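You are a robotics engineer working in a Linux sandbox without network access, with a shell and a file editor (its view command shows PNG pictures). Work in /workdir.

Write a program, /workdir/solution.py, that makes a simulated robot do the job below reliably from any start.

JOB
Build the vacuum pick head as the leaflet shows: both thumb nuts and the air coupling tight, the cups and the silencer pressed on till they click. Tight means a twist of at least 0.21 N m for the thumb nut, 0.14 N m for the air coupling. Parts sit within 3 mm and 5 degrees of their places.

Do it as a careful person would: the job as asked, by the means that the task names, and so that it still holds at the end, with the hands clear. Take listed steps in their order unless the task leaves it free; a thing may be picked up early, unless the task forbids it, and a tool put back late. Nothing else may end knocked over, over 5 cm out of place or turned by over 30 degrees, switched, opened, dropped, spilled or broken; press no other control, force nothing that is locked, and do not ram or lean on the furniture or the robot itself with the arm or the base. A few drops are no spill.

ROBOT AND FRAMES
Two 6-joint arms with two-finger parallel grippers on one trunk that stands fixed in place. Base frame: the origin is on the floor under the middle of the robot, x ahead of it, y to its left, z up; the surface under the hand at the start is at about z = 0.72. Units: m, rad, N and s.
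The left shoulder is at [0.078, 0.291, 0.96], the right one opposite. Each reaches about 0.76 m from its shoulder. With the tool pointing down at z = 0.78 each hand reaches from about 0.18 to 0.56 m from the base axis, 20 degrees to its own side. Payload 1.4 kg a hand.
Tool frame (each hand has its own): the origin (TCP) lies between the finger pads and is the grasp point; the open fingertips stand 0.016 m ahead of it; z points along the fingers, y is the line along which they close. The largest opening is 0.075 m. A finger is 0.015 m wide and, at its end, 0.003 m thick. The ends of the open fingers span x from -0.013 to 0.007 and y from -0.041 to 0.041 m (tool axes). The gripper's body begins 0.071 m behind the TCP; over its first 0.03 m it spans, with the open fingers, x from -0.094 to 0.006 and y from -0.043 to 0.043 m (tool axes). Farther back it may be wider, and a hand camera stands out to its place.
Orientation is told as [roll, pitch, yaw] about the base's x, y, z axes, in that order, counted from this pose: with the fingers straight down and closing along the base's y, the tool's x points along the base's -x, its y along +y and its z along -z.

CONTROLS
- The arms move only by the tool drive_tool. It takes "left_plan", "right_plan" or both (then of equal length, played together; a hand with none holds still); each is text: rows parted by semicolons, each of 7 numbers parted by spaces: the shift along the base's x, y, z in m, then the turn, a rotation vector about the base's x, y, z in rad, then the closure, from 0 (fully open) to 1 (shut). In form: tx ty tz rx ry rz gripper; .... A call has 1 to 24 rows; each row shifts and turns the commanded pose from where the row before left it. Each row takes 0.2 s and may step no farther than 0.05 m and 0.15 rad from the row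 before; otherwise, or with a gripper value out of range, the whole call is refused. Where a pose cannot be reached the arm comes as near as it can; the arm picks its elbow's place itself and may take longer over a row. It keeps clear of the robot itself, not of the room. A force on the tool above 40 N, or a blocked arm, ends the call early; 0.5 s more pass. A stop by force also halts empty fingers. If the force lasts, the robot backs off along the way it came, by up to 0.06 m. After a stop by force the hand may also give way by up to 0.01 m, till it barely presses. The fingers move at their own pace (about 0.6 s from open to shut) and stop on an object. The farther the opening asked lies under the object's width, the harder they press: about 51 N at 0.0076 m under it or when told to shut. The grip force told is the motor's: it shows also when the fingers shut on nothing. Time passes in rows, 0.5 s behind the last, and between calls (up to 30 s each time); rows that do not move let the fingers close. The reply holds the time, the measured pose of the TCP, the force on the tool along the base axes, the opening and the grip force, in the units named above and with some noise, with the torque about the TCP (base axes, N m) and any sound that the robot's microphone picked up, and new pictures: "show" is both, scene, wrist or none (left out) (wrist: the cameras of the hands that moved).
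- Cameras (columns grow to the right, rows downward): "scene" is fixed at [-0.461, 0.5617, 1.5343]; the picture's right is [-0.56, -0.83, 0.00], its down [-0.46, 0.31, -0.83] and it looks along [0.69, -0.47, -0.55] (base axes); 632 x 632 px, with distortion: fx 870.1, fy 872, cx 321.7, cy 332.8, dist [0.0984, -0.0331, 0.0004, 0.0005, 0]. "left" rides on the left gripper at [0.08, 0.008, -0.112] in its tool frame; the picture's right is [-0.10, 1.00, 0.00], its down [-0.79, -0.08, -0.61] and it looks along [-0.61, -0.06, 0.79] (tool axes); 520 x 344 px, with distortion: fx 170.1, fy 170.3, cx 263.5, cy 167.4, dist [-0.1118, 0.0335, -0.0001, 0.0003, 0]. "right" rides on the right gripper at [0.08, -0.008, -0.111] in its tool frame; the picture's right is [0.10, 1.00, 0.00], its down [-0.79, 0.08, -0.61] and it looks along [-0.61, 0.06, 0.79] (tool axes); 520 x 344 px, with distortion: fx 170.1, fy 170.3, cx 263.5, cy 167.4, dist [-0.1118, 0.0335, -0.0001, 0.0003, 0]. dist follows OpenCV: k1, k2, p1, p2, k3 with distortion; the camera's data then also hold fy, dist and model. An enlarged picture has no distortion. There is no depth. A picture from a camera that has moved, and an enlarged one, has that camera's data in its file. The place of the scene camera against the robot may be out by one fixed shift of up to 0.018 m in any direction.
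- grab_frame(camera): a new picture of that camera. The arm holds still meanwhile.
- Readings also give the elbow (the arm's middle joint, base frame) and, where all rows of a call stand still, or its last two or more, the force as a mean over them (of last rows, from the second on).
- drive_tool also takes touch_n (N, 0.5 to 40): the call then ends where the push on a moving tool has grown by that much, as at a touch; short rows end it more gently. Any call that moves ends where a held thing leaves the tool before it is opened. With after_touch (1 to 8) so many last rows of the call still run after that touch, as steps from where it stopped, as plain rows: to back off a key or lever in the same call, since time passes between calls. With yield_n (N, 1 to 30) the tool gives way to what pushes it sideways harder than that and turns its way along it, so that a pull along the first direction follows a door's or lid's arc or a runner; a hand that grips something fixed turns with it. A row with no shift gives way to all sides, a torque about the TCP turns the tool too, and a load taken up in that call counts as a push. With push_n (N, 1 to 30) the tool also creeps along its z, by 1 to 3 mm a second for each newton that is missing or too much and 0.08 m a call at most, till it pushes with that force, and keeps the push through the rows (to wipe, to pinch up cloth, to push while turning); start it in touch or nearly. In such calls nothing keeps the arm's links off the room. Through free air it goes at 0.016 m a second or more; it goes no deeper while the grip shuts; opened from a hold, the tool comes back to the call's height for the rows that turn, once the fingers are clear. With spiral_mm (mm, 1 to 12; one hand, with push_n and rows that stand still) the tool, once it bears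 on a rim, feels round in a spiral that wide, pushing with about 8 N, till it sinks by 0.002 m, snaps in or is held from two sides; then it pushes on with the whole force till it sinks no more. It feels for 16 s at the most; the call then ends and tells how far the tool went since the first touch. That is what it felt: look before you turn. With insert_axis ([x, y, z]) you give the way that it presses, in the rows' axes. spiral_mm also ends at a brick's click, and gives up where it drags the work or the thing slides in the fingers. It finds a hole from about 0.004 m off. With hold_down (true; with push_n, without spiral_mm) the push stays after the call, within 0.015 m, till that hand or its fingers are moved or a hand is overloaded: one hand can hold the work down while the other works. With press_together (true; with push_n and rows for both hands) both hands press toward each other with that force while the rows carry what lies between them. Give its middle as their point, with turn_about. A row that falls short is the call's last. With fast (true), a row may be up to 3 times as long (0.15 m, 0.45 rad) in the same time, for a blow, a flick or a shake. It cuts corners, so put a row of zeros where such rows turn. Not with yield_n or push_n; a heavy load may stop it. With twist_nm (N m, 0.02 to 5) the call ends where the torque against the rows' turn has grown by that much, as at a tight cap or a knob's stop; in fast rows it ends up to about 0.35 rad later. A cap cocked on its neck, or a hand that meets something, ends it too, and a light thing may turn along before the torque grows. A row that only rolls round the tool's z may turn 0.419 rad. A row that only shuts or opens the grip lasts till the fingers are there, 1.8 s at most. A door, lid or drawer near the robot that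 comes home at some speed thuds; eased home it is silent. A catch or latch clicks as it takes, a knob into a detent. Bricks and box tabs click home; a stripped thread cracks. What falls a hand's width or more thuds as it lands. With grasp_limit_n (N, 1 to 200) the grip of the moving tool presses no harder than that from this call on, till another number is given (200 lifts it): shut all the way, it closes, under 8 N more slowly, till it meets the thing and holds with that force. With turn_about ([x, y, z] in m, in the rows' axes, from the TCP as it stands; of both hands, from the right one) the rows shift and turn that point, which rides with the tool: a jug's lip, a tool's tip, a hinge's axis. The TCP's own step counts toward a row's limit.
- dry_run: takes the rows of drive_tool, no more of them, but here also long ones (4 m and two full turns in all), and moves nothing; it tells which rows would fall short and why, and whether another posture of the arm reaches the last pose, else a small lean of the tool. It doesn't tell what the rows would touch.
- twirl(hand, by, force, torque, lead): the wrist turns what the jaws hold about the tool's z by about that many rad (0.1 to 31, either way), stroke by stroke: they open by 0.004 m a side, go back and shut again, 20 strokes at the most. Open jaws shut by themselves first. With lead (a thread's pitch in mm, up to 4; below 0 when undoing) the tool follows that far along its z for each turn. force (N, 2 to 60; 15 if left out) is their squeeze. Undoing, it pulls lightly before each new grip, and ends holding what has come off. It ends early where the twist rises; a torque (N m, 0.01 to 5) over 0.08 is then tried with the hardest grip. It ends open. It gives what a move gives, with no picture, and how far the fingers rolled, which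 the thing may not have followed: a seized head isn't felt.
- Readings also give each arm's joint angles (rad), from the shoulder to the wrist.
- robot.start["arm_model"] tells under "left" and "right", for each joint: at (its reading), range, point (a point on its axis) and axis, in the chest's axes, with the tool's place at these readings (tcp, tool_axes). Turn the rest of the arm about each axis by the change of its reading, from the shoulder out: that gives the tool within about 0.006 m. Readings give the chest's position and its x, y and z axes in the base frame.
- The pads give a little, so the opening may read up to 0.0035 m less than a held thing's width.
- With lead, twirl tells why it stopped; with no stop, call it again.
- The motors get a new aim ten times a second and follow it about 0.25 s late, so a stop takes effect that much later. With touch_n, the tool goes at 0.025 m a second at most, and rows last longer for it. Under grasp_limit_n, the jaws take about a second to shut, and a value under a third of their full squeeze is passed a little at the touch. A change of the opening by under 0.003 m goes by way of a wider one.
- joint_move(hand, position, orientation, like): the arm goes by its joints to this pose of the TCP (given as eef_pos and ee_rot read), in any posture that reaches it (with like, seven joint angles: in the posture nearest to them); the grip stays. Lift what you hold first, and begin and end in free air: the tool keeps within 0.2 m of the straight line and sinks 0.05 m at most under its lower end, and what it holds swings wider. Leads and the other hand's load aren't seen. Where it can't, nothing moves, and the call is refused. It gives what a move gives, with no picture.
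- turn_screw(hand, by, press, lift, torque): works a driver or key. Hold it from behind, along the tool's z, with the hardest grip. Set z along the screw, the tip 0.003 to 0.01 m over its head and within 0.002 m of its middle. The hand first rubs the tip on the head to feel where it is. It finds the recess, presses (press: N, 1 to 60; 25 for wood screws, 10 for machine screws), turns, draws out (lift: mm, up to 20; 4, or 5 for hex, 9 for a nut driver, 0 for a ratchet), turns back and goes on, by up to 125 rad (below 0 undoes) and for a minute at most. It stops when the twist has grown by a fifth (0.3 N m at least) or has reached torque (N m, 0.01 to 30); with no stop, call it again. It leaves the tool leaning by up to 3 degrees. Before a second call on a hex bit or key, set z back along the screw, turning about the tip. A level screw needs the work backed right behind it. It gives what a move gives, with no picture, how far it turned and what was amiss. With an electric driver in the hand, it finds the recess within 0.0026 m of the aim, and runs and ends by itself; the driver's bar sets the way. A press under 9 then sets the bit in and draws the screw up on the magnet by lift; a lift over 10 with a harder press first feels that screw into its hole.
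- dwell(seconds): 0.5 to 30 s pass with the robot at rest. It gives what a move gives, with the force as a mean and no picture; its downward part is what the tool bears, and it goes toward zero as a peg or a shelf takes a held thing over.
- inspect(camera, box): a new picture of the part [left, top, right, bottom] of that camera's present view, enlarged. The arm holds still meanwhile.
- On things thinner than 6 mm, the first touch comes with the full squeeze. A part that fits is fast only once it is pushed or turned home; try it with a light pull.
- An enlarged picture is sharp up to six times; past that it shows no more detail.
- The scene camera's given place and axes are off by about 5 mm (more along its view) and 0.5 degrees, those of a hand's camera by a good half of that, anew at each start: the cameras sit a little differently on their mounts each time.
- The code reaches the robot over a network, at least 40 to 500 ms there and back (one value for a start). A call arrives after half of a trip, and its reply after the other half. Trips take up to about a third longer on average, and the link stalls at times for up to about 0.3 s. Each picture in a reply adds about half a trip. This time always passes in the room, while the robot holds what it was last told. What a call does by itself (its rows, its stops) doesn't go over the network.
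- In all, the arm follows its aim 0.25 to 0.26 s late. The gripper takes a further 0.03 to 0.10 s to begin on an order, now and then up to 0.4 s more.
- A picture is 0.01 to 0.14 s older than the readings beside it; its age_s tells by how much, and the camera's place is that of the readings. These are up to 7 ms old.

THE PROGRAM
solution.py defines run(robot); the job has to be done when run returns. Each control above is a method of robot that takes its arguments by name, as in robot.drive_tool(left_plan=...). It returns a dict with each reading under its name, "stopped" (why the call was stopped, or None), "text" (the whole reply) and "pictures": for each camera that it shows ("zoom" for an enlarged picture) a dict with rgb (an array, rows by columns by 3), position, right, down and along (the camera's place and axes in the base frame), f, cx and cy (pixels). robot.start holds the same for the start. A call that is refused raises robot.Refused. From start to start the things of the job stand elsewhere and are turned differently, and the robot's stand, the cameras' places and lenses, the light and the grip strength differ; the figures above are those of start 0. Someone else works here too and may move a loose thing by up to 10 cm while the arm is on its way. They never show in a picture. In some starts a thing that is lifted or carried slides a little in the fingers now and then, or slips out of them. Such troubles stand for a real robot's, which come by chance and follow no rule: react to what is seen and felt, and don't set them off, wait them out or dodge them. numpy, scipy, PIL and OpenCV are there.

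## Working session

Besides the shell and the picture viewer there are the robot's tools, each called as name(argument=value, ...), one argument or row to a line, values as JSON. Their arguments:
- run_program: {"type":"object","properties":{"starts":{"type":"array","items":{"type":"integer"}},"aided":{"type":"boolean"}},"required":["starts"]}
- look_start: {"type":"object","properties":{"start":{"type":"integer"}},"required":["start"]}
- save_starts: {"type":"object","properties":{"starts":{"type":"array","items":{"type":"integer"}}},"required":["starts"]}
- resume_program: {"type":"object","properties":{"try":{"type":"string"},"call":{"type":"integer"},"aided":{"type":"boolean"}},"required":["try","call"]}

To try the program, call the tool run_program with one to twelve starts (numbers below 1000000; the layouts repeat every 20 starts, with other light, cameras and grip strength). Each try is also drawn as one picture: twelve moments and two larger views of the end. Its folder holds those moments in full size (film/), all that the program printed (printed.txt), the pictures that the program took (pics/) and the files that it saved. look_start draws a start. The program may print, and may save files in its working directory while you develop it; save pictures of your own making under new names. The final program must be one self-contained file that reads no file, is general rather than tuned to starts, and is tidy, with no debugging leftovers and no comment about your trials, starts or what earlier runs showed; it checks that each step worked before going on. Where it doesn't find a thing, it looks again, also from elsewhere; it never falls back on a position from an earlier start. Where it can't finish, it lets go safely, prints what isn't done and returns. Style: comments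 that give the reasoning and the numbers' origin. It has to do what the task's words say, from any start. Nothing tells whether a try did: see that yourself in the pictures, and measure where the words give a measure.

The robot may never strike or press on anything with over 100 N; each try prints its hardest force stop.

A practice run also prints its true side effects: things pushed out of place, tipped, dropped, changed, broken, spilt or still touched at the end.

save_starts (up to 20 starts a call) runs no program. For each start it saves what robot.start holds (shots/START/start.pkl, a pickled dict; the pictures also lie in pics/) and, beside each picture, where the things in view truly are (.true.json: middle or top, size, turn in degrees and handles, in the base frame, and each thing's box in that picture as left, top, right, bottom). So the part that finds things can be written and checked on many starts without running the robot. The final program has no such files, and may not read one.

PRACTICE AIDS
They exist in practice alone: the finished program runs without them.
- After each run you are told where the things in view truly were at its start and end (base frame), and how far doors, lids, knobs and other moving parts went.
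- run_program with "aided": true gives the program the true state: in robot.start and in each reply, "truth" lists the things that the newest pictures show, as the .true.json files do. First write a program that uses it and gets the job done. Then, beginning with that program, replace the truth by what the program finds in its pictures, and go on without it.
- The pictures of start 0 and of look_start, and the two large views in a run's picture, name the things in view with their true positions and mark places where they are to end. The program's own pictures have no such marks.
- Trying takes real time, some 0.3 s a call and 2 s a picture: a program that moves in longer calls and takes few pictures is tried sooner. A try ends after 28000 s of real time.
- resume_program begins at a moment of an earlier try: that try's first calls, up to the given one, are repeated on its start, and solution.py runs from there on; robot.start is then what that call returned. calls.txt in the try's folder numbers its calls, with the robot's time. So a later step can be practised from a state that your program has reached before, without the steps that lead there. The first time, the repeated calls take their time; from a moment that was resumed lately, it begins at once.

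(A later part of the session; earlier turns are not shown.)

```bash
cd /workdir && sed -n 1000,1480p solution.py
```

```text
    @property
    def camera(self):
        return self.pose @ self.eye

    def calibrate_eye(self):
        """Finds the camera's true place on the hand from the outline of the dark fingers.

        Of pictures from several stations the brightest is kept at each pixel, so that nothing
        dark behind the fingers remains.
        """
        box = self.box_round(np.array([(0, -34, 25), (0, 34, 25), (6, -34, -30), (6, 34, -30)]) * MM, 0.3)
        pictures = []
        for x, y, z, yaw, lean in ((0.27, 0.3, 0.97, -12, 0), (0.33, 0.22, 0.98, -29, 6), (0.39, 0.12, 0.99, -12, 20)):
            station = pose((x, y * self.sign, z), tool_axes(yaw * DEG * self.sign, lean * DEG))
            self.move(station, opening=34 * MM, still=2)
            pictures.append(self.call("inspect", camera=self.side, box=box)["pictures"]["zoom"])
        self.tint = table_tint(self.call("grab_frame", camera=self.side)["pictures"][self.side])
        brightest = np.max([picture["rgb"] for picture in pictures], axis=0)
        shot = Shot({**pictures[0], "rgb": brightest}, self.tint, self.camera)
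        edges = finger_edges(self.opening)
        model = lambda frame: unmasked(shot, frame, edges, shot.mask)
        fit = Fit(shot, inv(self.eye), spread(3, 0.3), model, (24, 16, 10, 6, 4, 3, 2, 2))
        if fit.share < 0.5:
            raise Trouble(f"the {self.side} camera does not show its fingers")
        self.eye = inv(fit.frame)

    def sensitivity(self, thing):
        """How the pose of a thing in the camera's frame depends on the arm's unknowns."""
        errors = self.belief.mean[self.part]
        seen = inv(self.camera) @ thing
        effect = np.zeros((6, len(self.belief.mean)))
        for i, change in enumerate(np.eye(15) * 1e-5):
            camera = self.true_pose(self.joints, errors + change, self.play) @ self.eye
            effect[:, self.part.start + i] = step_between(seen, inv(camera) @ thing) / 1e-5
        return effect

    def track_manifold(self, shot, model, reaches, start=None):
        """Fits the manifold in a picture. The fit's evidence is what the belief's update takes."""
        manifold = self.belief.manifold
        effect = self.sensitivity(manifold)
        effect[:2, 30:32] = manifold[:2, :2].T
        effect[5, 32] = 1
        expected = effect @ self.belief.cov @ effect.T + spread(0.2, 0.1)
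        guess = inv(self.camera) @ manifold
        fit = Fit(shot, guess, expected, model, reaches, start)
        fit.evidence = effect, expected, step_between(guess, fit.frame), fit.information
        return fit


# ---------------------------------------------------------------- finding things in views from many sides

CELL = 2 * MM
PLAN = np.stack(np.meshgrid(np.arange(0.16, 0.8, CELL), np.arange(-0.5, 0.5, CELL), [0.0], indexing="ij"), axis=-1)[:, :, 0]
TRAY_TOP = TABLE + 12 * MM
TRAY_SIZE = np.array([100, 50]) * MM  # half sizes


def ramp(value, zero, one):
    return np.clip((value - zero) / (one - zero), 0, 1)


def colours_of(shot):
    """How much each pixel has of each colour. The limits lie midway between the table's and the parts'."""
    hue = shot.channels / np.maximum(shot.channels[LIGHT], 0.15)
    beige = ramp(np.maximum(np.abs(hue[METAL]), np.abs(hue[BRASS])), 0.1, 0.05)
    light = shot.channels[LIGHT]
    if beige.mean() > 0.1:  # the camera sets its exposure anew for each picture
        light = light / np.median(light[beige > 0])
    brass, red, blue = ramp(hue[BRASS], 0.2, 0.45), ramp(hue[RED], 0.4, 0.8), ramp(hue[METAL], 0.5, 0.95)
    metal = ramp(hue[METAL], 0.04, 0.11) * (1 - blue) * ramp(light, 0.5, 0.7)
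    dark = ramp(light, 0.6, 0.45) * (1 - brass) * (1 - red) * (1 - blue)
    slope = np.hypot(*np.gradient(cv2.GaussianBlur(light, (0, 0), 1)))
    return np.float32([dark, metal, brass, red, blue, beige * ramp(light, 0.45, 0.6), ramp(slope, 0.02, 0.04)])


class Survey:
    """Pictures of the bench from many sides. A thing is where its colours agree in all of them."""

    def __init__(self, shots):
        self.shots = shots
        self.colours = [colours_of(shot) for shot in shots]

    def sample(self, index, colour, points):
        """That colour at points of the room in one picture, and whether they are in view there."""
        shot = self.shots[index]
        pixels = shot.pixels(carry(inv(shot.camera), points)).astype(np.float32)
        seen = cv2.remap(1 - shot.mask, pixels, None, cv2.INTER_NEAREST)
        return cv2.remap(self.colours[index][colour], pixels, None, cv2.INTER_LINEAR) * seen, seen

    def summed(self, colour, points):
        """The sums of both over all pictures."""
        return np.sum([self.sample(i, colour, points) for i in range(len(self.shots))], axis=0)

    def from_above(self, colour, height):
        """For each cell of the plan, the share of the views in which it has that colour at that height."""
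        values, seen = self.summed(colour, PLAN + np.multiply.outer(height, UP))
        return values / np.maximum(seen, 2)

    def plates(self, colour, height, half_size, count):
        """The frames of so many level rectangles of that colour, with their scores (up to 1)."""
        image = self.from_above(colour, height).astype(np.float32)
        half = int(norm(half_size) / CELL) + 6
        x, y = np.mgrid[-half:half + 1, -half:half + 1] * CELL
        scores, yaws = [], np.arange(0, 180, 2) * DEG
        for yaw in yaws:
            along, across = x * math.cos(yaw) + y * math.sin(yaw), y * math.cos(yaw) - x * math.sin(yaw)
            outside = np.maximum(np.abs(along) - half_size[0], np.abs(across) - half_size[1])
            inner, outer = (outside < 0) & (outside > -12 * MM), (outside > 0) & (outside < 10 * MM)
            scores.append(cv2.filter2D(image, -1, np.float32(inner / inner.sum() - outer / outer.sum())))
        best, scores = np.argmax(scores, axis=0), np.max(scores, axis=0)
        found = []
        for _ in range(count):
            cell = np.unravel_index(scores.argmax(), scores.shape)
            found.append((scores[cell], flat_pose(*PLAN[cell][:2], height, yaws[best[cell]])))
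            scores[norm(PLAN - PLAN[cell], axis=2) < 1.5 * half_size[0]] = 0
        return found

    def hide(self, points):
        """Marks the hull of these points as explained in all pictures."""
        for shot in self.shots:
            shot.hide(points, 2)

    def hide_walls(self, frame, corners, low, high):
        """The same for the rim of a plate (mm), and for those of its sides that face the camera."""
        for shot in self.shots:
            eye = (inv(frame) @ shot.camera)[:2, 3] / MM
            for a, b in zip(corners, np.roll(corners, -1, axis=0)):
                heights = high, low if np.linalg.det([eye - a, b - a]) > 0 else high - 1
                shot.hide(carry(frame, np.array([(*end, z) for end in (a, b) for z in heights]) * MM), 5)

    def agreement(self, shape, feet, axis):
        """For each guess at a part's foot: its colours within its outline, less those round it."""
        main = shape.paint[0][2]
        heights = [z for z, _, colour in shape.paint if colour == main]
        inside = [(z, r, angle, colour) for z, r, colour in shape.paint for angle in (-0.8, 0, 0.8)]
        around = [(z, np.interp(z * MM, shape.heights, shape.radii) / MM + 4, angle, main)
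                  for z in set(heights) for angle in (-1.57, 1.57)]
        around += [(z, r, angle, main) for angle in (-0.4, 0, 0.4) for z, r in (
            (shape.length / MM + 3, -shape.radii[-2:].max() / MM - 3), (min(heights) - 7, shape.radius / MM + 3))]
        z, r, angle, colours = np.array(inside + around).T
        weights = np.r_[np.full(len(inside), 1 / len(inside)), np.full(len(around), -1 / len(around))]
        spots = np.c_[z, r * np.cos(angle), r * np.sin(angle)] * MM
        total, views = np.zeros(len(feet)), np.zeros(len(feet))
        for i, shot in enumerate(self.shots):
            pixels = shot.pixels(carry(inv(shot.camera), feet + axis * shape.waist))
            shown = np.flatnonzero(((pixels > 0) & (pixels < shot.mask.shape[::-1])).all(axis=1))
            if not len(shown):
                continue
            side = unit(np.cross(axis, shot.camera[:3, 3] - feet[shown]))
            points = feet[shown, None] + spots[:, :1] * axis + spots[:, 1:] @ np.stack([np.cross(side, axis), side], axis=1)
            score, seen = 0, 0
            for colour in set(colours):
                these = colours == colour
                values, in_view = self.sample(i, int(colour), points[:, these])
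                score += values @ weights[these]
                seen += in_view @ np.maximum(weights[these], 0)
            total[shown] += np.where(seen > 0.6, score / np.maximum(seen, 0.6), 0)
            views[shown] += seen > 0.6
        return total / np.maximum(views + 0.3, min(2.5, len(self.shots)))

    def guesses(self, shape, floor, table):
        """The best feet and axes for a part, standing or lying, wherever its main colour shows."""
        middle, main = shape.paint[0][0] * MM, shape.paint[0][2]
        found = []
        for height, axes in ((middle, [UP]), (shape.radius, [toward(yaw * DEG) for yaw in range(0, 360, 15)])):
            image = self.from_above(main, floor + height)
            blob = cv2.blur(image, (5, 5)) - cv2.blur(image, (21, 21))
            cells = (blob > 0.12) & (cv2.dilate(image, np.ones((5, 5))) > 0.55) & table
            if not cells.any():
                continue
            spots = (PLAN[cells] + UP * (floor[cells, None] + height))[:30000]
            scores = np.array([self.agreement(shape, spots - axis * middle, axis) for axis in axes])
            best, scores = scores.argmax(axis=0), scores.max(axis=0)
            while scores.max() > 0.3:
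                i = scores.argmax()
                found.append((shape, spots[i] - axes[best[i]] * middle, axes[best[i]]))
                scores[norm(spots - spots[i], axis=1) < 12 * MM] = 0
        return found

    def parts(self, wanted, floor, table):
        """The frames of the wanted parts (shape: count). Each find explains its pixels before the next."""
        wanted = dict(wanted)
        guesses = [guess for shape in wanted if wanted[shape] for guess in self.guesses(shape, floor, table)]
        found = []
        while guesses:
            scores = [self.agreement(shape, foot[None], axis)[0] for shape, foot, axis in guesses]
            if max(scores) < 0.35:
                break
            shape, foot, axis = guesses.pop(int(np.argmax(scores)))
            found.append(Thing(shape, axis_pose(foot, axis)))
            self.hide(carry(found[-1].frame, shape.hull))
            wanted[shape] -= 1
            guesses = [guess for guess in guesses if wanted[guess[0]]]
        return found


# ---------------------------------------------------------------- what stands where

PAD = np.array([-1, 0, 7]) * MM  # the spot between the fingers, near their tips, that takes a part's axis
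TIPS = np.array([(-5.3, 0, 15.3), (6, 0, 15.5)]) * MM
# Margins of the opening over a part's width: where there is room, while swinging round it, and among others.
LOOSE_MARGIN, SWING_MARGIN, CLOSE_MARGIN = 14 * MM, 10 * MM, 8 * MM
MANIFOLD_BOXES = np.array([(0, 142, 20), (-46, 54, 26)]) * MM  # the bar and the block: middle's y, half sizes


def block(frame, length, width, rounding, top):
    """An obstacle that rises from the table: a rectangle with rounded rim, by its half sizes."""
    return frame[0, 3], frame[1, 3], heading(frame[:3, 0]), length, width, rounding, top


# The robot's own platform, measured in the scene camera's pictures, with the margin that the arms keep.
PLATFORM = block(pose(), 0.16, 0.43, 0.015, 0.88)


def blocks_of(shape, frame):
    if shape is KEEPER:
        return [block(frame, *KEEPER.half_size, 0, frame[2, 3] + KEEPER.length)]
    if frame[2, 2] > 0.9:
        return [block(frame, 0, 0, radius, frame[2, 3] + height) for height, radius in zip(shape.heights, shape.radii)
                if radius > shape.radii[shape.heights > height].max(initial=0)]
    middle, length = carry(frame, UP * shape.length / 2), (shape.length - shape.radius) / 2 * norm(frame[:2, 2])
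    return [block(flat_pose(*middle, heading(frame[:3, 2])), length, 0, shape.radius, carry(frame, shape.hull)[:, 2].max())]


def beside(points, blocks):
    """For each obstacle and point, how far the point lies outside it as seen from above; and the tops."""
    x, y, yaw, length, width, rounding, top = np.array(blocks).T[..., None]
    dx, dy = points[:, 0] - x, points[:, 1] - y
    along = np.abs(dx * np.cos(yaw) + dy * np.sin(yaw)) - length
    across = np.abs(dy * np.cos(yaw) - dx * np.sin(yaw)) - width
    outside = np.hypot(np.maximum(along, 0), np.maximum(across, 0)) + np.minimum(np.maximum(along, across), 0)
    return outside - rounding, top


def clearance(points, blocks):
    """The least distance of the points from the obstacles and the table."""
    outside, top = beside(points, blocks)
    return min(np.maximum(outside, points[:, 2] - top).min(), points[:, 2].min() - TABLE)


def in_sight(points, eye, blocks):
    """Which points the eye sees past the obstacles, whose places are known to about 2 mm."""
    if not blocks:
        return np.ones(len(points), bool)
    lines = points + np.arange(2, 100, 5)[:, None, None] * MM * unit(eye - points)
    outside, top = beside(lines.reshape(-1, 3), blocks)
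    return (np.maximum(outside, lines[..., 2].ravel() - top).min(axis=0).reshape(lines.shape[:2]) > -1.5 * MM).all(axis=0)


def on_plan(image, points):
    """The values of a map of the plan under these points."""
    cells = ((points - PLAN[0, 0])[..., :2] / CELL).round().astype(int)
    return image[tuple(np.moveaxis(np.clip(cells, 0, np.array(image.shape) - 1), -1, 0))]


def resting(shape, spot, axes):
    """The frame with these axes at which a part has its middle over a spot and touches the spot's height."""
    hull = shape.hull @ axes.T
    return pose(spot - (*hull.mean(axis=0)[:2], hull[:, 2].min()), axes)


def upward(tool):
    """The steepest way up on which the fingers keep their distance from what lies between them."""
    return unit(UP - tool[:3, 1] * tool[2, 1])


class Grip(NamedTuple):
    """A way to take a part. The margin is that of the opening.

    The waist counts only for a part that does not stand, and the roll is about a lying part's axis.
    """

    lean: float
    margin: float = LOOSE_MARGIN
    waist: float = 0.0
    roll: float = 0.0

    def opening(self, shape):
        return 2 * shape.grip_radius + self.margin

    def pose(self, thing, yaw, floor=TABLE):
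        """The tool's pose, with the fingertips as low as the part or its floor allow."""
        axes = turn(toward(yaw) * self.roll) @ tool_axes(yaw, self.lean)
        dip = -((TIPS - PAD) @ axes[2]).min() + abs(axes[2, 1]) * (self.opening(thing.shape) / 2 + 3 * MM)
        if thing.shape is KEEPER:
            # The farther the arm has to lean, the nearer to its own end it takes the plate.
            spot = thing.frame[:3, 3] + UP * (1 * MM + dip) - toward(yaw) * 2 * MM * self.lean / DEG
        elif thing.stands:
            # The middle of a short span is kept midway between the edges of the leaning pads.
            low, high = thing.shape.grip_span
            spot = carry(thing.frame, UP * (low + dip))
            spot -= toward(yaw) * math.tan(self.lean) * max(0, dip - (high - low) / 2)
        else:
            # The pads must reach 2 mm past its axis.
            spot, most = carry(thing.frame, UP * self.waist), -((TIPS - PAD) @ tool_axes(0, self.lean)[2]).min() - 2 * MM
            spot += upward(pose(axes=axes)) * np.clip((floor + 1.5 * MM + dip - spot[2]) / math.cos(self.roll), 0, most)
        return pose(spot - axes @ PAD, axes)


class Bench:
    """The things of the job, as far as they have been seen."""

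    def __init__(self, belief):
        self.belief = belief
        self.loose = []
        self.fitted = [Thing(STUD, pose((x * MM, 0, 0))) for x in STUDS]
        self.trays, self.keeper_rest = [], []  # their obstacles
        self.keeper_home = None  # the keeper as it first lay there
        # Maps of the plan
        self.table = np.zeros(PLAN.shape[:2], np.uint8)  # where any survey has shown usable table
        self.inland = np.zeros(PLAN.shape[:2])  # the distance from its rim
        self.walls = np.full(PLAN.shape[:2], TABLE)  # the height of all that does not belong to the job
        self.first_edges = self.new_edges = None  # edges that no known part explains: at first, and since then
        self.searches = np.zeros(PLAN.shape[:2])  # how often a lost part has been sought there

    def placed(self, thing):
        """A fitted part as it stands in the room."""
        return Thing(thing.shape, self.belief.manifold @ thing.frame)

    def surroundings(self, without=None):
        """The obstacles apart from the manifold and what is fitted to it."""
        return [PLATFORM] + self.trays + self.keeper_rest + [
            one for thing in self.loose if thing is not without for one in blocks_of(thing.shape, thing.frame)]

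    def body(self):
        """The manifold's own obstacles."""
        manifold = self.belief.manifold
        return [block(manifold @ pose((0, y, 0)), *size, 0, manifold[2, 3]) for y, *size in MANIFOLD_BOXES]

    def blocks(self, without=None):
        return self.surroundings(without) + self.body() + [
            one for thing in self.fitted if thing is not without for one in blocks_of(thing.shape, self.placed(thing).frame)]

    def blocks_near(self, point, without=None):
        """The obstacles that may hide a part there."""
        blocks = self.blocks(without)
        return [one for one, outside in zip(blocks, beside(point[None], blocks)[0]) if outside < 0.1]

    def floor(self, points):
        """The height of the flat thing under each point."""
        outside, top = beside(points.reshape(-1, 3), [one for one in self.blocks() if not one[5]])
        return np.where(outside < 0, top, TABLE).max(axis=0).reshape(points.shape[:-1])

    def in_tray(self, thing):
        """Whether a part stands on a tray."""
        return thing.stands and beside(thing.waist[None], self.trays)[0].min() < 0

    def room(self, points, blocks):
        """The clearance of the points, also from what does not belong to the job."""
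        return min(clearance(points, blocks), (points[:, 2] - on_plan(self.walls, points)).min())

    def take_stock(self, survey, wanted):
        """Finds the trays, the usable table and the wanted loose parts in a survey."""
        self.trays = []
        for _, tray in survey.plates(DARK, TRAY_TOP, TRAY_SIZE, 2):
            # The left tray has sockets, the right one short pegs, at a pitch of 50 mm.
            radius, height = (10 * MM, 12 * MM) if tray[1, 3] > 0 else (3 * MM, 5 * MM)
            self.trays += [block(tray, *TRAY_SIZE, 0, TRAY_TOP)] + [
                block(tray @ pose((x * MM, y * MM, 0)), 0, 0, radius, TRAY_TOP + height)
                for x in (-75, -25, 25, 75) for y in (-25, 25)]
        if wanted[KEEPER]:
            finds = [survey.plates(RED, TABLE + top * MM, KEEPER.half_size, 1)[0] for top in (8, 24)]
            score, top = max(finds, key=lambda find: find[0])
            if score > 0.5:
                self.loose.append(Thing(KEEPER, shifted(top, -UP * KEEPER.length)))
                if not self.keeper_rest:  # a spine with two crossbars
                    self.keeper_home = Thing(KEEPER, self.loose[-1].frame)
                    self.keeper_rest = [block(top, 95 * MM, 8 * MM, 0, TABLE + 16 * MM)] + [
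                        block(top @ pose((x * MM, 0, 0)), 8 * MM, 26 * MM, 0, TABLE + 24 * MM) for x in (-95, 95)]

        floor = self.floor(PLAN)
        bare = np.uint8((survey.from_above(BARE, TABLE) > 0.5) | (floor > TABLE))
        self.table |= cv2.morphologyEx(bare, cv2.MORPH_CLOSE, np.ones((25, 25)))  # over the small parts
        self.inland = cv2.distanceTransform(self.table, cv2.DIST_L2, 3) * CELL
        # What stands behind the table's front edge is taken to rise as steeply as the leaflet.
        foreign = np.uint8((self.table == 0) & (np.cumsum(self.table, axis=0) > 0))
        self.walls = TABLE + math.tan(65 * DEG) * cv2.distanceTransform(foreign, cv2.DIST_L2, 3) * CELL

        manifold = self.belief.manifold
        for thing in self.fitted:
            if thing.shape is KEEPER:
                survey.hide_walls(manifold, KEEPER.outline, 0, 12)
            else:
                survey.hide(carry(manifold, np.maximum(carry(thing.frame, thing.shape.hull), (-1, -1, 0))))
        turned = {shape: count for shape, count in wanted.items() if shape is not KEEPER}
        self.loose += survey.parts(turned, floor, self.table > 0)
        if wanted[COUPLING] > sum(thing.shape is COUPLING for thing in self.loose):
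            self.loose += [Thing(COUPLING, thing.upended()) for thing in survey.parts({UPENDED_COUPLING: 1}, floor, self.table > 0)]

        survey.hide_walls(manifold, np.array(MANIFOLD_OUTLINE), -MANIFOLD_HEIGHT / MM, 0)
        for point in np.vstack([MANIFOLD_EDGES, circle_edges((*EXHAUST, 0), 15, LIGHT, 0, 32)])[:, :3]:
            survey.hide(carry(manifold, point + 2 * MM * np.vstack([np.eye(3), -np.eye(3)])))
        edgy, seen = (cv2.GaussianBlur(image, (0, 0), 3.5)
                      for image in survey.summed(EDGY, PLAN + np.multiply.outer(floor + 10 * MM, UP)))
        if self.first_edges is None:  # what has hardly been seen is given the benefit of the doubt
            self.first_edges = cv2.dilate((edgy + 0.2) / (seen + 1), np.ones((5, 5)))
        self.new_edges = np.maximum(edgy / (seen + 1) - self.first_edges, 0)

    def clutter(self):
        """Yields spots that show more edges than in the first survey, the plainest first.

        Colours do not find metal on metal, nor a part that is half hidden or mirrors the table.
        """
        new = self.new_edges
        # What goes on for 3 cm to both sides is a streak, not a part.
        steps = [(toward(yaw * DEG)[:2] * 30 * MM / CELL).round().astype(int) for yaw in range(0, 180, 15)]
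        streaks = np.max([np.minimum(np.roll(new, step, (0, 1)), np.roll(new, -step, (0, 1))) for step in steps], axis=0)
        # The trays and the keeper's rest show more of themselves as they are emptied.
        away = beside(PLAN.reshape(-1, 3), self.trays + self.keeper_rest)[0].min(axis=0).reshape(new.shape)
        scores = (new - streaks) * ramp(away, 4 * MM, 16 * MM) * cv2.dilate(self.table, np.ones((11, 11))) / (1 + self.searches) ** 2
        for _ in range(6):
            cell = np.unravel_index(scores.argmax(), scores.shape)
            if scores[cell] <= 0:
                return
            near = norm(PLAN - PLAN[cell], axis=2) < 25 * MM
            scores[near] = 0
            self.searches[near] += 1
            yield PLAN[cell] + UP * (self.floor(PLAN[cell]) + 10 * MM)

    def stance(self, hand, pose_at, opening, without=None, yaws=(), least=0.03):
        """The best yaw for the tool, as (cost, yaw); the cost is infinite if there is none.

        pose_at(yaw) gives the tool's pose. Cheap is what leaves room round the hand, keeps the joints
        off their stops, also 45 mm higher up, and turns the wrist little.
        """
        blocks, points = self.blocks(without), hand_points(opening)
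        bearing = hand.bearing(pose_at(0)[:3, 3])
        best = math.inf, None
        for yaw in sorted(yaws or bearing + np.arange(-100, 101, 10) * DEG, key=lambda yaw: abs(wrap(yaw - bearing))):
            cost = 0.3 * abs(wrap(yaw - bearing))
            if cost > best[0]:
                break
            target = pose_at(yaw)
            room = min(self.room(carry(target, points), blocks), self.room(hand.wrist(target), blocks) - WRIST_RADIUS)
            cost += 2 * max(0, 1 - room / (5 * MM)) ** 2
            if room < -1 * MM or cost > best[0]:
                continue
            slack = hand.slack_at(shifted(target, 45 * MM * UP))
            if slack > least:
                slack = min(slack, hand.slack_at(target))
                cost += 4 * max(0, 0.2 - slack)
                if slack > least and cost < best[0]:
                    best = cost, yaw
        return best

    def gripping(self, hand, thing, grip, yaws=(), without=None):
        """The stance in which a hand takes that grip on a thing."""
        floor = self.floor(thing.waist)
        return self.stance(hand, lambda yaw: grip.pose(thing, yaw, floor), grip.opening(thing.shape),
                           without or thing, yaws or thing.yaws())

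    def free_spots(self, room):
        """Places on the bare table, well within its rim, with that much room round them."""
        spots = PLAN[::10, ::10].reshape(-1, 3) + UP * TABLE
        return spots[(on_plan(self.inland, spots) > room + 0.02) & (beside(spots, self.blocks())[0].min(axis=0) > room)]

    def assembly_edges(self, shot, frame, without=None):
        """The edges of the manifold and the fitted parts that show if it lies at this frame."""
        eye, mask = inv(frame)[:3, 3], shot.mask
        covers = []
        for thing in self.fitted:
            covers.append(np.zeros_like(mask))
            points = carry(thing.frame, thing.shape.hull)
            points[:, 2] = np.maximum(points[:, 2], 0)
            shot.cover(covers[-1], carry(frame, points))
        standing = sum(cover for cover, thing in zip(covers, self.fitted) if thing.shape is not KEEPER)
        rows = [unmasked(shot, frame, MANIFOLD_EDGES, mask + sum(covers))]
        for cover, thing in zip(covers, self.fitted):
            if thing is without or thing.shape is STUD:
                continue
            edges = moved_edges(thing.frame, thing.shape.edges(carry(inv(thing.frame), eye)))
            if thing.shape is KEEPER:
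                rows.append(unmasked(shot, frame, edges, mask + standing)[::2])
            else:
                rows.append(unmasked(shot, frame, above(edges, self.deck(thing)), mask + standing - cover))
        return np.vstack(rows)

    def deck(self, thing):
        """The height on the manifold below which a fitted part is hidden."""
        covered = thing.frame[1, 3] > -20 * MM and any(other.shape is KEEPER for other in self.fitted)
```

```bash
cd /workdir && sed -n 1480,1930p solution.py
```

```text
        covered = thing.frame[1, 3] > -20 * MM and any(other.shape is KEEPER for other in self.fitted)
        return 13 * MM if covered and thing.shape is not KEEPER else 1 * MM


# ---------------------------------------------------------------- what a hand does with one part

LEANS = np.arange(0, 41, 8) * DEG  # a lean gains about 4 mm of reach for each degree
FULL_GRIP = 200  # as a limit on the grip force, this lifts the limit
# The search reaches (pixels) of a fit from a guess that is good to some millimetres, or to one.
WIDE, NARROW = (20, 14, 10, 7, 5, 3, 2, 2), (6, 4, 3, 2, 2)


class Place:
    """Where a part belongs on the manifold, in mm: its foot is first guided at entry and ends at seat."""

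    def __init__(self, shape, x, y, entry, seat):
        self.shape, self.frame = shape, pose(np.array([x, y, seat]) * MM)
        self.depth = (entry - seat) * MM
        self.thing = None  # the part, once it is there
        self.tried = None  # the hand and the grip that last took a part for it
        self.failures = Counter()  # of each such pair
        self.awaits_click = shape in CLICKING
        self.done = False

    def __str__(self):
        return f"the {self.shape.name} at {self.frame[0, 3] / MM:+.0f} mm along the manifold"


def fit_part(shot, shape, guess, cov, reaches, start=None):
    """Fits a part in a picture. The guess, the start and the result's place are frames of the room."""
    def model(frame):
        edges = unmasked(shot, frame, shape.edges(inv(frame)[:3, 3]), shot.mask)
        return edges[in_sight(carry(shot.camera @ frame, edges[:, :3]), shot.camera[:3, 3], shot.obstacles)]

    seen = lambda frame: inv(shot.camera) @ frame
    fit = Fit(shot, seen(guess), cov, model, reaches, seen(guess if start is None else start))
    fit.place = shot.camera @ fit.frame
    return fit


def best_fit(fits):
    return max(fits, key=lambda fit: fit.share)


def outline_scores(shot, thing, shifts):
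    """How well a part's edges agree with the picture (up to 1) after each of these shifts.

    A step counts across an edge, and counts against it along the edge.
    """
    frame = inv(shot.camera) @ thing.frame
    edges = thing.shape.edges(inv(frame)[:3, 3])[::2]
    pixels, normals = edge_normals(shot, frame, edges)
    cell = 1.2 * MM * shot.focal / frame[2, 3]
    moves = shot.pixels(carry(inv(shot.camera), thing.frame[:3, 3] + shifts)) - shot.pixels(frame[:3, 3])
    cells, index = np.unique((moves / cell).round(), axis=0, return_inverse=True)
    value = lambda way: shot.sample(edges[:, 9], pixels + cell * (cells[:, None] + way))
    across, along = (np.nan_to_num(value(way) - value(-way)) for way in (normals, normals[:, ::-1] * (1, -1)))
    rises = np.where(edges[:, 10] == 0, np.abs(across), across * edges[:, 10]) - np.abs(along)
    return (np.clip(rises / 0.1, 0, 1).sum(axis=1) / (len(edges) + 20))[index.ravel()]


def sought(shot, thing, span=12):
    """The better of the fits that begin at a loose part's place, and where its outline agrees best within the span (mm)."""
    shifts = np.mgrid[-span:span + 1:1.2, -span:span + 1:1.2, 0:1].reshape(3, -1).T * MM
    shift = shifts[(outline_scores(shot, thing, shifts) - 4 * norm(shifts, axis=1)).argmax()]
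    cov = thing.doubt + spread(0.7, 0.3)  # from one posture to the next the arm's own place is in doubt too
    return best_fit([fit_part(shot, thing.shape, thing.frame, cov, WIDE, shifted(thing.frame, way)) for way in (0, shift)])


def tumbled(shots, shape, spot):
    """How a part stands or lies within 2 cm of a spot on its floor: (the share of its edges found, the part).

    Its outline is sought at many tilts and headings. The best find of each sector is fitted to all pictures in turn.
    """
    shifts = np.mgrid[-21:22:1.5, -21:22:1.5, -12:13:3].reshape(3, -1).T * MM
    sectors = [([0], [0]), ([180], [0])] + [
        (tilts, range(first, first + width, 15))
        for tilts, width in (([80, 100], 30), ([30, 60], 90), ([120, 150], 90)) for first in range(0, 360, width)]
    starts = []
    for tilts, yaws in sectors:
        guesses = [Thing(shape, resting(shape, spot, leaning(yaw * DEG, tilt * DEG))) for tilt in tilts for yaw in yaws]
        scores = np.array([sum(outline_scores(shot, guess, shifts) for shot in shots) for guess in guesses])
        scores -= 15 * np.abs(shifts[:, 2])  # it may lie on something's edge, but seldom does
        guess, shift = np.unravel_index(scores.argmax(), scores.shape)
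        starts.append(Thing(shape, shifted(guesses[guess].frame, shifts[shift])))
    results = []
    for thing in starts:
        thing.doubt = spread_about(thing.frame, pose(thing.waist), 3, 8)
        fits = []
        for shot in shots * 2:
            fits.append(sought(shot, thing, 6))
            if fits[-1].hits:
                thing.frame, thing.doubt = fits[-1].place, fits[-1].cov
        hits, sought_for = np.sum([(fit.least_share * len(fit.edges), len(fit.edges)) for fit in fits[len(shots):]], axis=0)
        # A few edges are found anywhere. A part neither floats nor sinks into what it lies on,
        # and one with its middle in an obstacle is a part that is known already.
        room, middle = (clearance(points, shots[0].obstacles + [PLATFORM]) for points in (thing.hull, thing.middle[None]))
        results.append((hits / (sought_for + 40) - 30 * max(0, abs(room) - 7 * MM) - (middle < -2 * MM), thing))
    return max(results, key=lambda result: result[0])


class Crank:
    """Swings a hand about the axis of a part on its thread. at(yaw) gives the tool's pose.

    The camera's weight bends the soft wrist differently at each yaw, by up to 3 mm at the fingers.
    So the commands' lead is learnt with open jaws, in the middle of the stroke and at both ends.
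    """

    def __init__(self, hand, at, yaws):
        self.hand, self.at = hand, at
        self.stations = np.linspace(*yaws, 3)
        self.leads = np.tile(hand.lead, (3, 1))
        self.yaw = self.stations[1]
        for end in (2, 0):
            self.swing(self.stations[end], 0.12)
            self.leads[end] = hand.command - hand.joints

    def swing(self, last, step, **options):
        """Turns to that yaw in rows of that step (rad). Returns whether the twist has stopped it."""
        hand = self.hand
        lead = np.polyfit(self.stations, self.leads, 2)
        joints, path = hand.joints, [hand.command] if "opening" in options else []
        for yaw in np.linspace(self.yaw, last, int(abs(last - self.yaw) / step) + 2)[1:]:
            joints = hand.reach(self.at(yaw), joints)
            path.append(joints + np.polyval(lead, yaw))
        stopped = hand.drive(path, **options)
        self.yaw = last + gap(self.at(last), hand.pose)[5] * stopped
        return stopped

    def wind_back(self, opening):
        """Opens, and goes to the beginning of the stroke."""
        hand, target = self.hand, self.at(self.stations[0])
        self.swing(self.stations[0], 0.12, opening=opening)
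        hand.lead = self.leads[0] + 0.3 * (hand.command - hand.joints - self.leads[0])
        for _ in range(5):
            if norm(gap(hand.pose, target)[:3]) > 1.5 * MM:
                hand.correct(target)
        self.leads[0] = hand.lead

    def tighten(self, least):
        """Turns on in ever smaller steps. Returns whether the part got surely that tight before the stroke ended.

        The joint's own friction adds about 0.08 N m to the twist that is read, which also scatters by 0.04.
        So the fewer readings are taken together, the wider the margin. The manifold turns along at 0.55 N m.
        """
        twists = [0] * 40 + [self.hand.twist]
        while self.yaw > self.stations[2]:
            self.swing(self.yaw - np.interp(twists[-1], (0.12, 0.14, 0.24), (0.06, 0.03, 0.02)), 0.12, still=1)
            twists.append(self.hand.twist)
            if any(np.mean(twists[-count:]) > least + margin for count, margin in ((1, 0.25), (3, 0.16), (40, 0.09))):
                return True
        return False


class Fitter:
    """Works with one hand at a time, while the other one is parked."""

    def __init__(self, robot):
        self.belief = Belief()
        self.bench = Bench(self.belief)
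        self.hands = [Hand(robot, side, self.belief) for side in ("right", "left")]
        self.hand = self.hands[0]

    def use(self, hand):
        if hand is not self.hand:
            self.hand.park()
            self.hand = hand

    def nearer_hand(self, point):
        return min(self.hands, key=lambda hand: hand.distance(point))

    # ---- seeing

    def manifold_shot(self, margin, place=None):
        """A picture of the manifold, or of a place and the 13 cm of the bar next to it."""
        points = np.c_[MANIFOLD_OUTLINE, np.zeros(len(MANIFOLD_OUTLINE))] * MM
        if place and place.shape is not KEEPER:
            middle = np.clip(place.frame[0, 3] / MM, -75, 75)
            points = np.vstack([np.array([(middle + x, y, 0) for x in (-65, 65) for y in (-20, 20)]) * MM,
                                carry(place.frame, place.shape.hull + UP * place.depth)])
        shot = self.hand.look(carry(self.belief.manifold, points), margin, 4)
        if self.hand.held:
            shot.hide(carry(self.hand.load, self.hand.held.shape.hull), 5)
        return shot

    def search_manifold(self, shot, span, yaws, cell):
        """The manifold's frame in the camera's, within that span and those yaws of where it is believed."""
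        plane = inv(shot.camera) @ self.belief.manifold
        edges = self.bench.assembly_edges(shot, plane)
        if len(edges) < 50:
            return plane
        return search_plane(shot, plane, flattened(edges, inv(plane)[:3, 3]), span, yaws * DEG, cell)[1]

    def fit_manifold(self, shot, span=0.0, least=0.65, without=None):
        """Takes the manifold's place in a picture into the belief, if that least share of its edges is found."""
        start = inv(shot.camera) @ self.belief.manifold
        if span:
            start = self.search_manifold(shot, span, np.arange(-9, 10, 1.5), 1.5 * MM)
        edges = self.bench.assembly_edges(shot, start, without)
        fit = self.hand.track_manifold(shot, lambda frame: edges, (8, 5, 3, 2, 2), start)
        if fit.share < least or fit.hits < 60:
            return False
        self.belief.update(*fit.evidence)
        shot.camera = self.hand.camera
        return True

    def follow_manifold(self, shot, without=None):
        """The same for a manifold that may have been pushed a little.

        A wrong fit finds up to 0.4 of the edges. A right one may find little more from near, where the
        stems' and the keeper's play of half a millimetre shows; a wider view then decides.
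        """
        if self.fit_manifold(shot, without=without):
            return
        self.belief.jostle_manifold(8, 3)
        if not (self.fit_manifold(shot, 15 * MM, 0.55, without)
                or self.fit_manifold(self.manifold_shot(20 * MM), 25 * MM, without=without)):
            raise Missing("the manifold is not where it was")
        shot.camera = self.hand.camera

    def see_load(self, cov=spread((0.5, 0.5, 0.3), 0.7)):
        """Finds how the part sits in the fingers, also after it has slid or swung between the pads."""
        hand, shape = self.hand, self.hand.held.shape
        hand.settle()
        shot = hand.look(carry(hand.load, shape.hull), 12 * MM)
        fit = fit_part(shot, shape, hand.load, cov, (10,) + NARROW)
        if fit.share < 0.75:
            slid = spread_about(hand.held.frame, pose(PAD), (4, 1, 4), (6, 10, 0.5))  # a cup also cocks, held by its lip
            # Seen from its end, a part much farther off looks alike; so that is tried only if nothing else fits.
            farthest = 12 * MM if fit.share > 0.5 else shape.length / 2 + 2 * MM
            other = best_fit([
                fit_part(shot, shape, hand.load, slid, WIDE, hand.pose @ swing @ hand.held.frame @ pose(-UP * slide))
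                for swing in (pose(PAD, turn((0, angle * DEG, 0))) @ pose(-PAD) for angle in (0, -12, 12))
                for slide in np.arange(0, farthest, 5 * MM)])
            if other.share > max(fit.share + 0.12, 0.65):  # the freer fit always finds a little more
                fit = other
        if fit.share < 0.5:
            raise Trouble(f"the {shape.name} is not seen properly in the {hand.side} hand")
        hand.hold(shape, inv(hand.pose) @ fit.place)

    def locate(self, thing):
        """Finds a loose part within 12 mm of its place. False if it had to be examined, which may change the plan."""
        shot = self.hand.look(thing.hull, 14 * MM, 5)
        shot.obstacles = self.bench.blocks_near(thing.waist, thing)
        fit = sought(shot, thing)
        if thing.examined and len(fit.edges) < 60:
            return True  # it is hidden from here, but has been seen from three other sides
        if thing.shape is not KEEPER and not thing.examined:
            if fit.share < max(0.65, sought(shot, Thing(thing.shape, thing.upended())).share):
                self.bench.loose.remove(thing)
                self.examine(thing.middle, [thing.shape])
                return False
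        if fit.share < 0.5:
            raise Missing(f"a {thing.shape.name} is not where it was")
        thing.frame, thing.doubt = fit.place, fit.cov
        return True

    def examine(self, point, shapes):
        """Looks at a point from three sides. If a part of one of these shapes is there, it counts as loose."""
        self.use(self.nearer_hand(point))
        shots = [self.hand.look(point, 48 * MM, 5) for swing in (-70, 0, 70) if self.hand.face(point, swing, 20, 0.23)]
        if not shots:
            return
        for shot in shots:
            shot.obstacles = self.bench.blocks_near(point)
        spot = np.r_[point[:2], self.bench.floor(point)]
        share, found = max((tumbled(shots, shape, spot) for shape in shapes), key=lambda result: result[0])
        if share > 0.48:  # parts come to 0.5 or more, other things to 0.44 at most
            found.examined = True
            self.bench.loose.append(found)

    def height_over_seat(self, place):
        """How far a part stands over its seat, as the hand's camera now sees it."""
        self.belief.jostle_manifold(0.5, 0.2)
        shot = self.manifold_shot(5 * MM, place)
        self.follow_manifold(shot, place.thing)
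        seat, eye = self.belief.manifold @ place.frame, shot.camera[:3, 3]
        for other in map(self.bench.placed, self.bench.fitted):
            if place.shape is KEEPER and other.shape is not KEEPER or (
                    other.shape is not KEEPER and norm((other.waist - eye)[:2]) < norm((seat[:3, 3] - eye)[:2]) - 10 * MM):
                shot.hide(other.hull[other.hull[:, 2] > self.belief.manifold[2, 3]])
        deck = self.bench.deck(place) - place.frame[2, 3]
        model = lambda frame: unmasked(shot, frame, above(place.shape.edges(inv(frame)[:3, 3]), deck), shot.mask)
        guess = inv(shot.camera) @ seat
        fit = best_fit([Fit(shot, guess, spread((0.3, 0.3, 10), (1, 1, 0.3)), model, (10,) + NARROW, guess @ pose(UP * height))
                        for height in np.arange(0, place.depth + 2 * MM, 3 * MM)])
        if fit.share < 0.5:
            raise Missing(f"{place} is not seen there")
        return step_between(guess, fit.frame)[2]

    # ---- taking and letting go

    def hover(self, thing, target, grip):
        """Goes to where the open fingertips are 14 mm over a part. Returns the way back from the gripping pose."""
        rise = thing.hull[:, 2].max() - carry(target, TIPS)[:, 2].min() + 14 * MM
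        rise = rise / math.cos(grip.roll) + math.tan(abs(grip.roll)) * grip.opening(thing.shape) / 2
        self.hand.travel(self.hand.eased(shifted(target, upward(target) * rise), 0), opening=grip.opening(thing.shape))
        return rise

    def come_down(self, target, rise):
        self.hand.line_up(self.hand.eased(shifted(target, upward(target) * (rise - 8 * MM)), 0), 2.5 * MM)
        self.hand.correct(shifted(target, upward(target) * 6 * MM), stride=12 * MM)
        self.hand.line_up(target, 1.5 * MM, stride=4 * MM)

    def pick(self, thing, grip, yaw):
        """Takes a part, unless it proves to lie otherwise than was thought."""
        hand, shape = self.hand, thing.shape
        floor = self.bench.floor(thing.waist)
        rise = self.hover(thing, grip.pose(thing, yaw, floor), grip)
        if not self.locate(thing):
            return
        target = grip.pose(thing, thing.suited(yaw), floor)
        self.come_down(target, rise)
        hand.grip(0, grasp_limit_n=FULL_GRIP)
        self.bench.loose.remove(thing)
        frame = inv(hand.pose) @ thing.frame
        frame[:3, 3] -= carry(frame, UP * grip.waist) * (0, 1, 0)  # the jaws have centred it
        hand.hold(shape, frame)
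        hand.correct(shifted(hand.pose, UP * 25 * MM), stride=8 * MM)
        hand.move(hand.eased(shifted(hand.pose, UP * 45 * MM)))
        self.see_load(spread((0.7, 0.7, 0.5), 1.5))

    def let_go(self, top, opening):
        """Opens without sideways strain and rises till the fingertips are 15 mm over that height."""
        hand = self.hand
        hand.relax(1)  # with less the arm may float up and take the part along, with more it dives as it opens
        hand.held = None
        hand.grip(opening)
        rise = top + 15 * MM - carry(hand.pose, TIPS)[:, 2].min()
        if rise > 0:
            hand.move(hand.eased(shifted(hand.pose, UP * rise)), stride=12 * MM)

    def set_down(self, frame):
        """Puts the held part on the table at this frame."""
        hand, shape = self.hand, self.hand.held.shape
        at = lambda height: hand.holding(shifted(frame, UP * height * MM))
        hand.travel(at(20))
        with suppress(Trouble):  # one that cannot be seen has to be put down all the same
            self.see_load()
        for height in (10, 4, -2):
            hand.correct(at(height), stride=4 * MM)
        hand.press(2)
        thing = Thing(shape, hand.load)
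        self.let_go(thing.hull[:, 2].max(), 2 * shape.radius + LOOSE_MARGIN)
        # It comes to rest on its foot, its side or its head, whichever is nearest.
        tilt = round(tilt_of(thing.frame) / (90 * DEG)) * 90 * DEG
        spot = np.r_[thing.middle[:2], carry(frame, shape.hull)[:, 2].min()]
        self.bench.loose.append(Thing(shape, resting(shape, spot, leaning(heading(thing.frame[:3, 1]) - 90 * DEG, tilt))))

    def rake(self, thing):
        """Drags a part that the fingers cannot get round toward the open, with their shut tips on its top."""
        bench, hull, floor = self.bench, thing.hull, self.bench.floor(thing.middle)
        self.use(self.nearer_hand(thing.middle))
        hand, top = self.hand, hull[hull[:, 2] > hull[:, 2].max() - 2 * MM].mean(axis=0)
        walls = [one for one in bench.blocks(thing) if one[-1] > floor]
        space = lambda way: sum(min(beside(hull + way * share, walls)[0].min(), 15 * MM) for share in (0.3, 0.6, 1))
        way = max((toward(yaw * DEG) * 30 * MM for yaw in range(0, 360, 15)),
                  key=lambda way: space(way) + min(on_plan(bench.inland, top + way), 40 * MM) - 0.2 * hand.distance(top + way))
        touching = lambda yaw, lean: pose(top, tool_axes(yaw, lean)) @ pose(-TIPS.mean(axis=0))
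        stances = [(*bench.stance(hand, lambda yaw: touching(yaw, lean), 0, thing), lean) for lean in LEANS]
        _, yaw, lean = min(stances, key=lambda stance: stance[0] + 2 * stance[2])
        if yaw is None:
            raise Trouble(f"the fingers cannot get at the {thing.shape.name}")
        target = touching(yaw, lean)
        hand.travel(shifted(target, UP * 25 * MM), opening=0)
        self.come_down(target, 25 * MM)
        path = hand.route([shifted(target, share * way - UP * 2 * MM) for share in (0, 1)], 4 * MM)
        hand.drive(np.array(path) + hand.lead + hand.effort(4, top), still=1)
        self.let_go(top[2], 0)
        bench.loose.remove(thing)
        self.examine(thing.middle + way / 2, [thing.shape])

    # ---- fitting

    def occupy(self, place, height):
        """Notes that a part is in its place, that high over its seat."""
        place.thing = Thing(place.shape, place.frame @ pose(UP * height))
        self.bench.fitted.append(place.thing)

    def insert(self, place, yaw):
        """Brings the held part to its place, and lets go of it when it is in as far as it goes without turning."""
        hand, shape = self.hand, place.shape

        def entry(height=0):
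            seat = Thing(shape, self.belief.manifold @ place.frame)
            return flat_pose(*(seat.frame[:3, 3] + UP * (place.depth + height * MM)), seat.suited(yaw))

        lift = 8 if shape is KEEPER else 0  # the stems' barbs stand that much over the shoulders that guide it
        hand.travel(hand.holding(entry(18 + lift)))
        for _ in range(3):
            self.see_load()
            self.follow_manifold(self.manifold_shot(5 * MM, place))
            far = norm(gap(hand.load, entry())[:2]) > 8 * MM
            hand.line_up(hand.holding(entry((18 if far else 10) + lift)), 2 * MM)
            if not far:
                break
        hand.heard = ""
        hand.correct(hand.holding(entry(5 + lift)), stride=4 * MM)
        if shape is COUPLING:
            self.feel_in(self.feel_rim(entry()), 1.7 * MM)
        else:
            self.feel_in(entry(), {NUT: 2.2, KEEPER: 5}.get(shape, 3.2) * MM)
        if shape not in TIGHT:
            self.push_home(place, shifted(entry(), -UP * place.depth))
        self.occupy(place, place.depth - 3 * MM if shape in TIGHT else 0)
        self.let_go(self.bench.placed(place.thing).hull[:, 2].max() + lift * 3 * MM, 2 * shape.grip_radius + CLOSE_MARGIN)
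        # A part snaps as it takes, and pops if it comes loose again.
        place.awaits_click = shape in CLICKING and hand.heard.rfind("snap") <= hand.heard.rfind("pop")

    def feel_rim(self, entry):
        """The entry at the height at which the held part stands on the manifold's block, 12 mm beside its hole.

        A thread lets a part in by only 3.4 mm, and the pictures tell that height to no better than 2 mm.
        """
        hand, beside_hole = self.hand, shifted(entry, self.belief.manifold[:3, 0] * 12 * MM)
        hand.correct(hand.holding(shifted(beside_hole, UP * 3 * MM)))
        hand.sink(shifted(beside_hole, -UP * 3.5 * MM))
        hand.press(3)
        # The error is partly one of distance from the camera, so about half of it shows sideways too.
        sight = unit((entry - hand.camera)[:3, 3] * (1, 1, 0))
        return shifted(entry, gap(entry, hand.load)[2] * (UP - 0.45 * sight))

    def feel_in(self, entry, depth):
        """Lowers the held part until it is that deep under the entry.

        The holes forgive about 1 mm, and are seen to about as much. Where the part stays on the rim,
        the hole is not; it is then lifted and tried where the hole now most likely is.
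        """
        spots = np.moveaxis(np.mgrid[-20:21, -20:21, 0:1][..., 0], 0, 2) * 0.25 * MM
        chance = np.exp(-0.5 * (norm(spots, axis=2) / (1.4 * MM)) ** 2)
        for _ in range(12):
            aim = shifted(entry, spots.reshape(-1, 3)[cv2.GaussianBlur(chance, (0, 0), 3).argmax()])
            self.hand.line_up(self.hand.holding(shifted(aim, UP * 2.5 * MM)), 1.2 * MM, stride=4 * MM)
            for rest in self.nudges(aim, depth):
                way = gap(entry, rest)[:3]
                if -way[2] > depth:
                    if norm(way[:2]) > 5 * MM:
                        raise Trouble(f"the {self.hand.held.shape.name} has slid off beside its place")
                    return
                chance *= 1 - 0.5 * np.exp(-(norm((spots - way)[..., :2], axis=2) / MM) ** 4)
        raise Trouble(f"the {self.hand.held.shape.name} does not go in")

    def nudges(self, aim, depth):
        """Sets the held part down with about 4 N, and yields its frame after that and after each nudge.

        Friction holds it off the aim, so the command is moved farther and farther until it slides there.
        """
        hand, offset, spin = self.hand, np.zeros(3), 0
        for count in range(4):
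            hand.sink(pose(aim[:3, 3] + offset - UP * (depth + 1.5 * MM), turn(UP * spin) @ aim[:3, :3]), min(count, 2))
            if count and 1.2 * MM < gap(hand.load, aim)[2] < depth:
```

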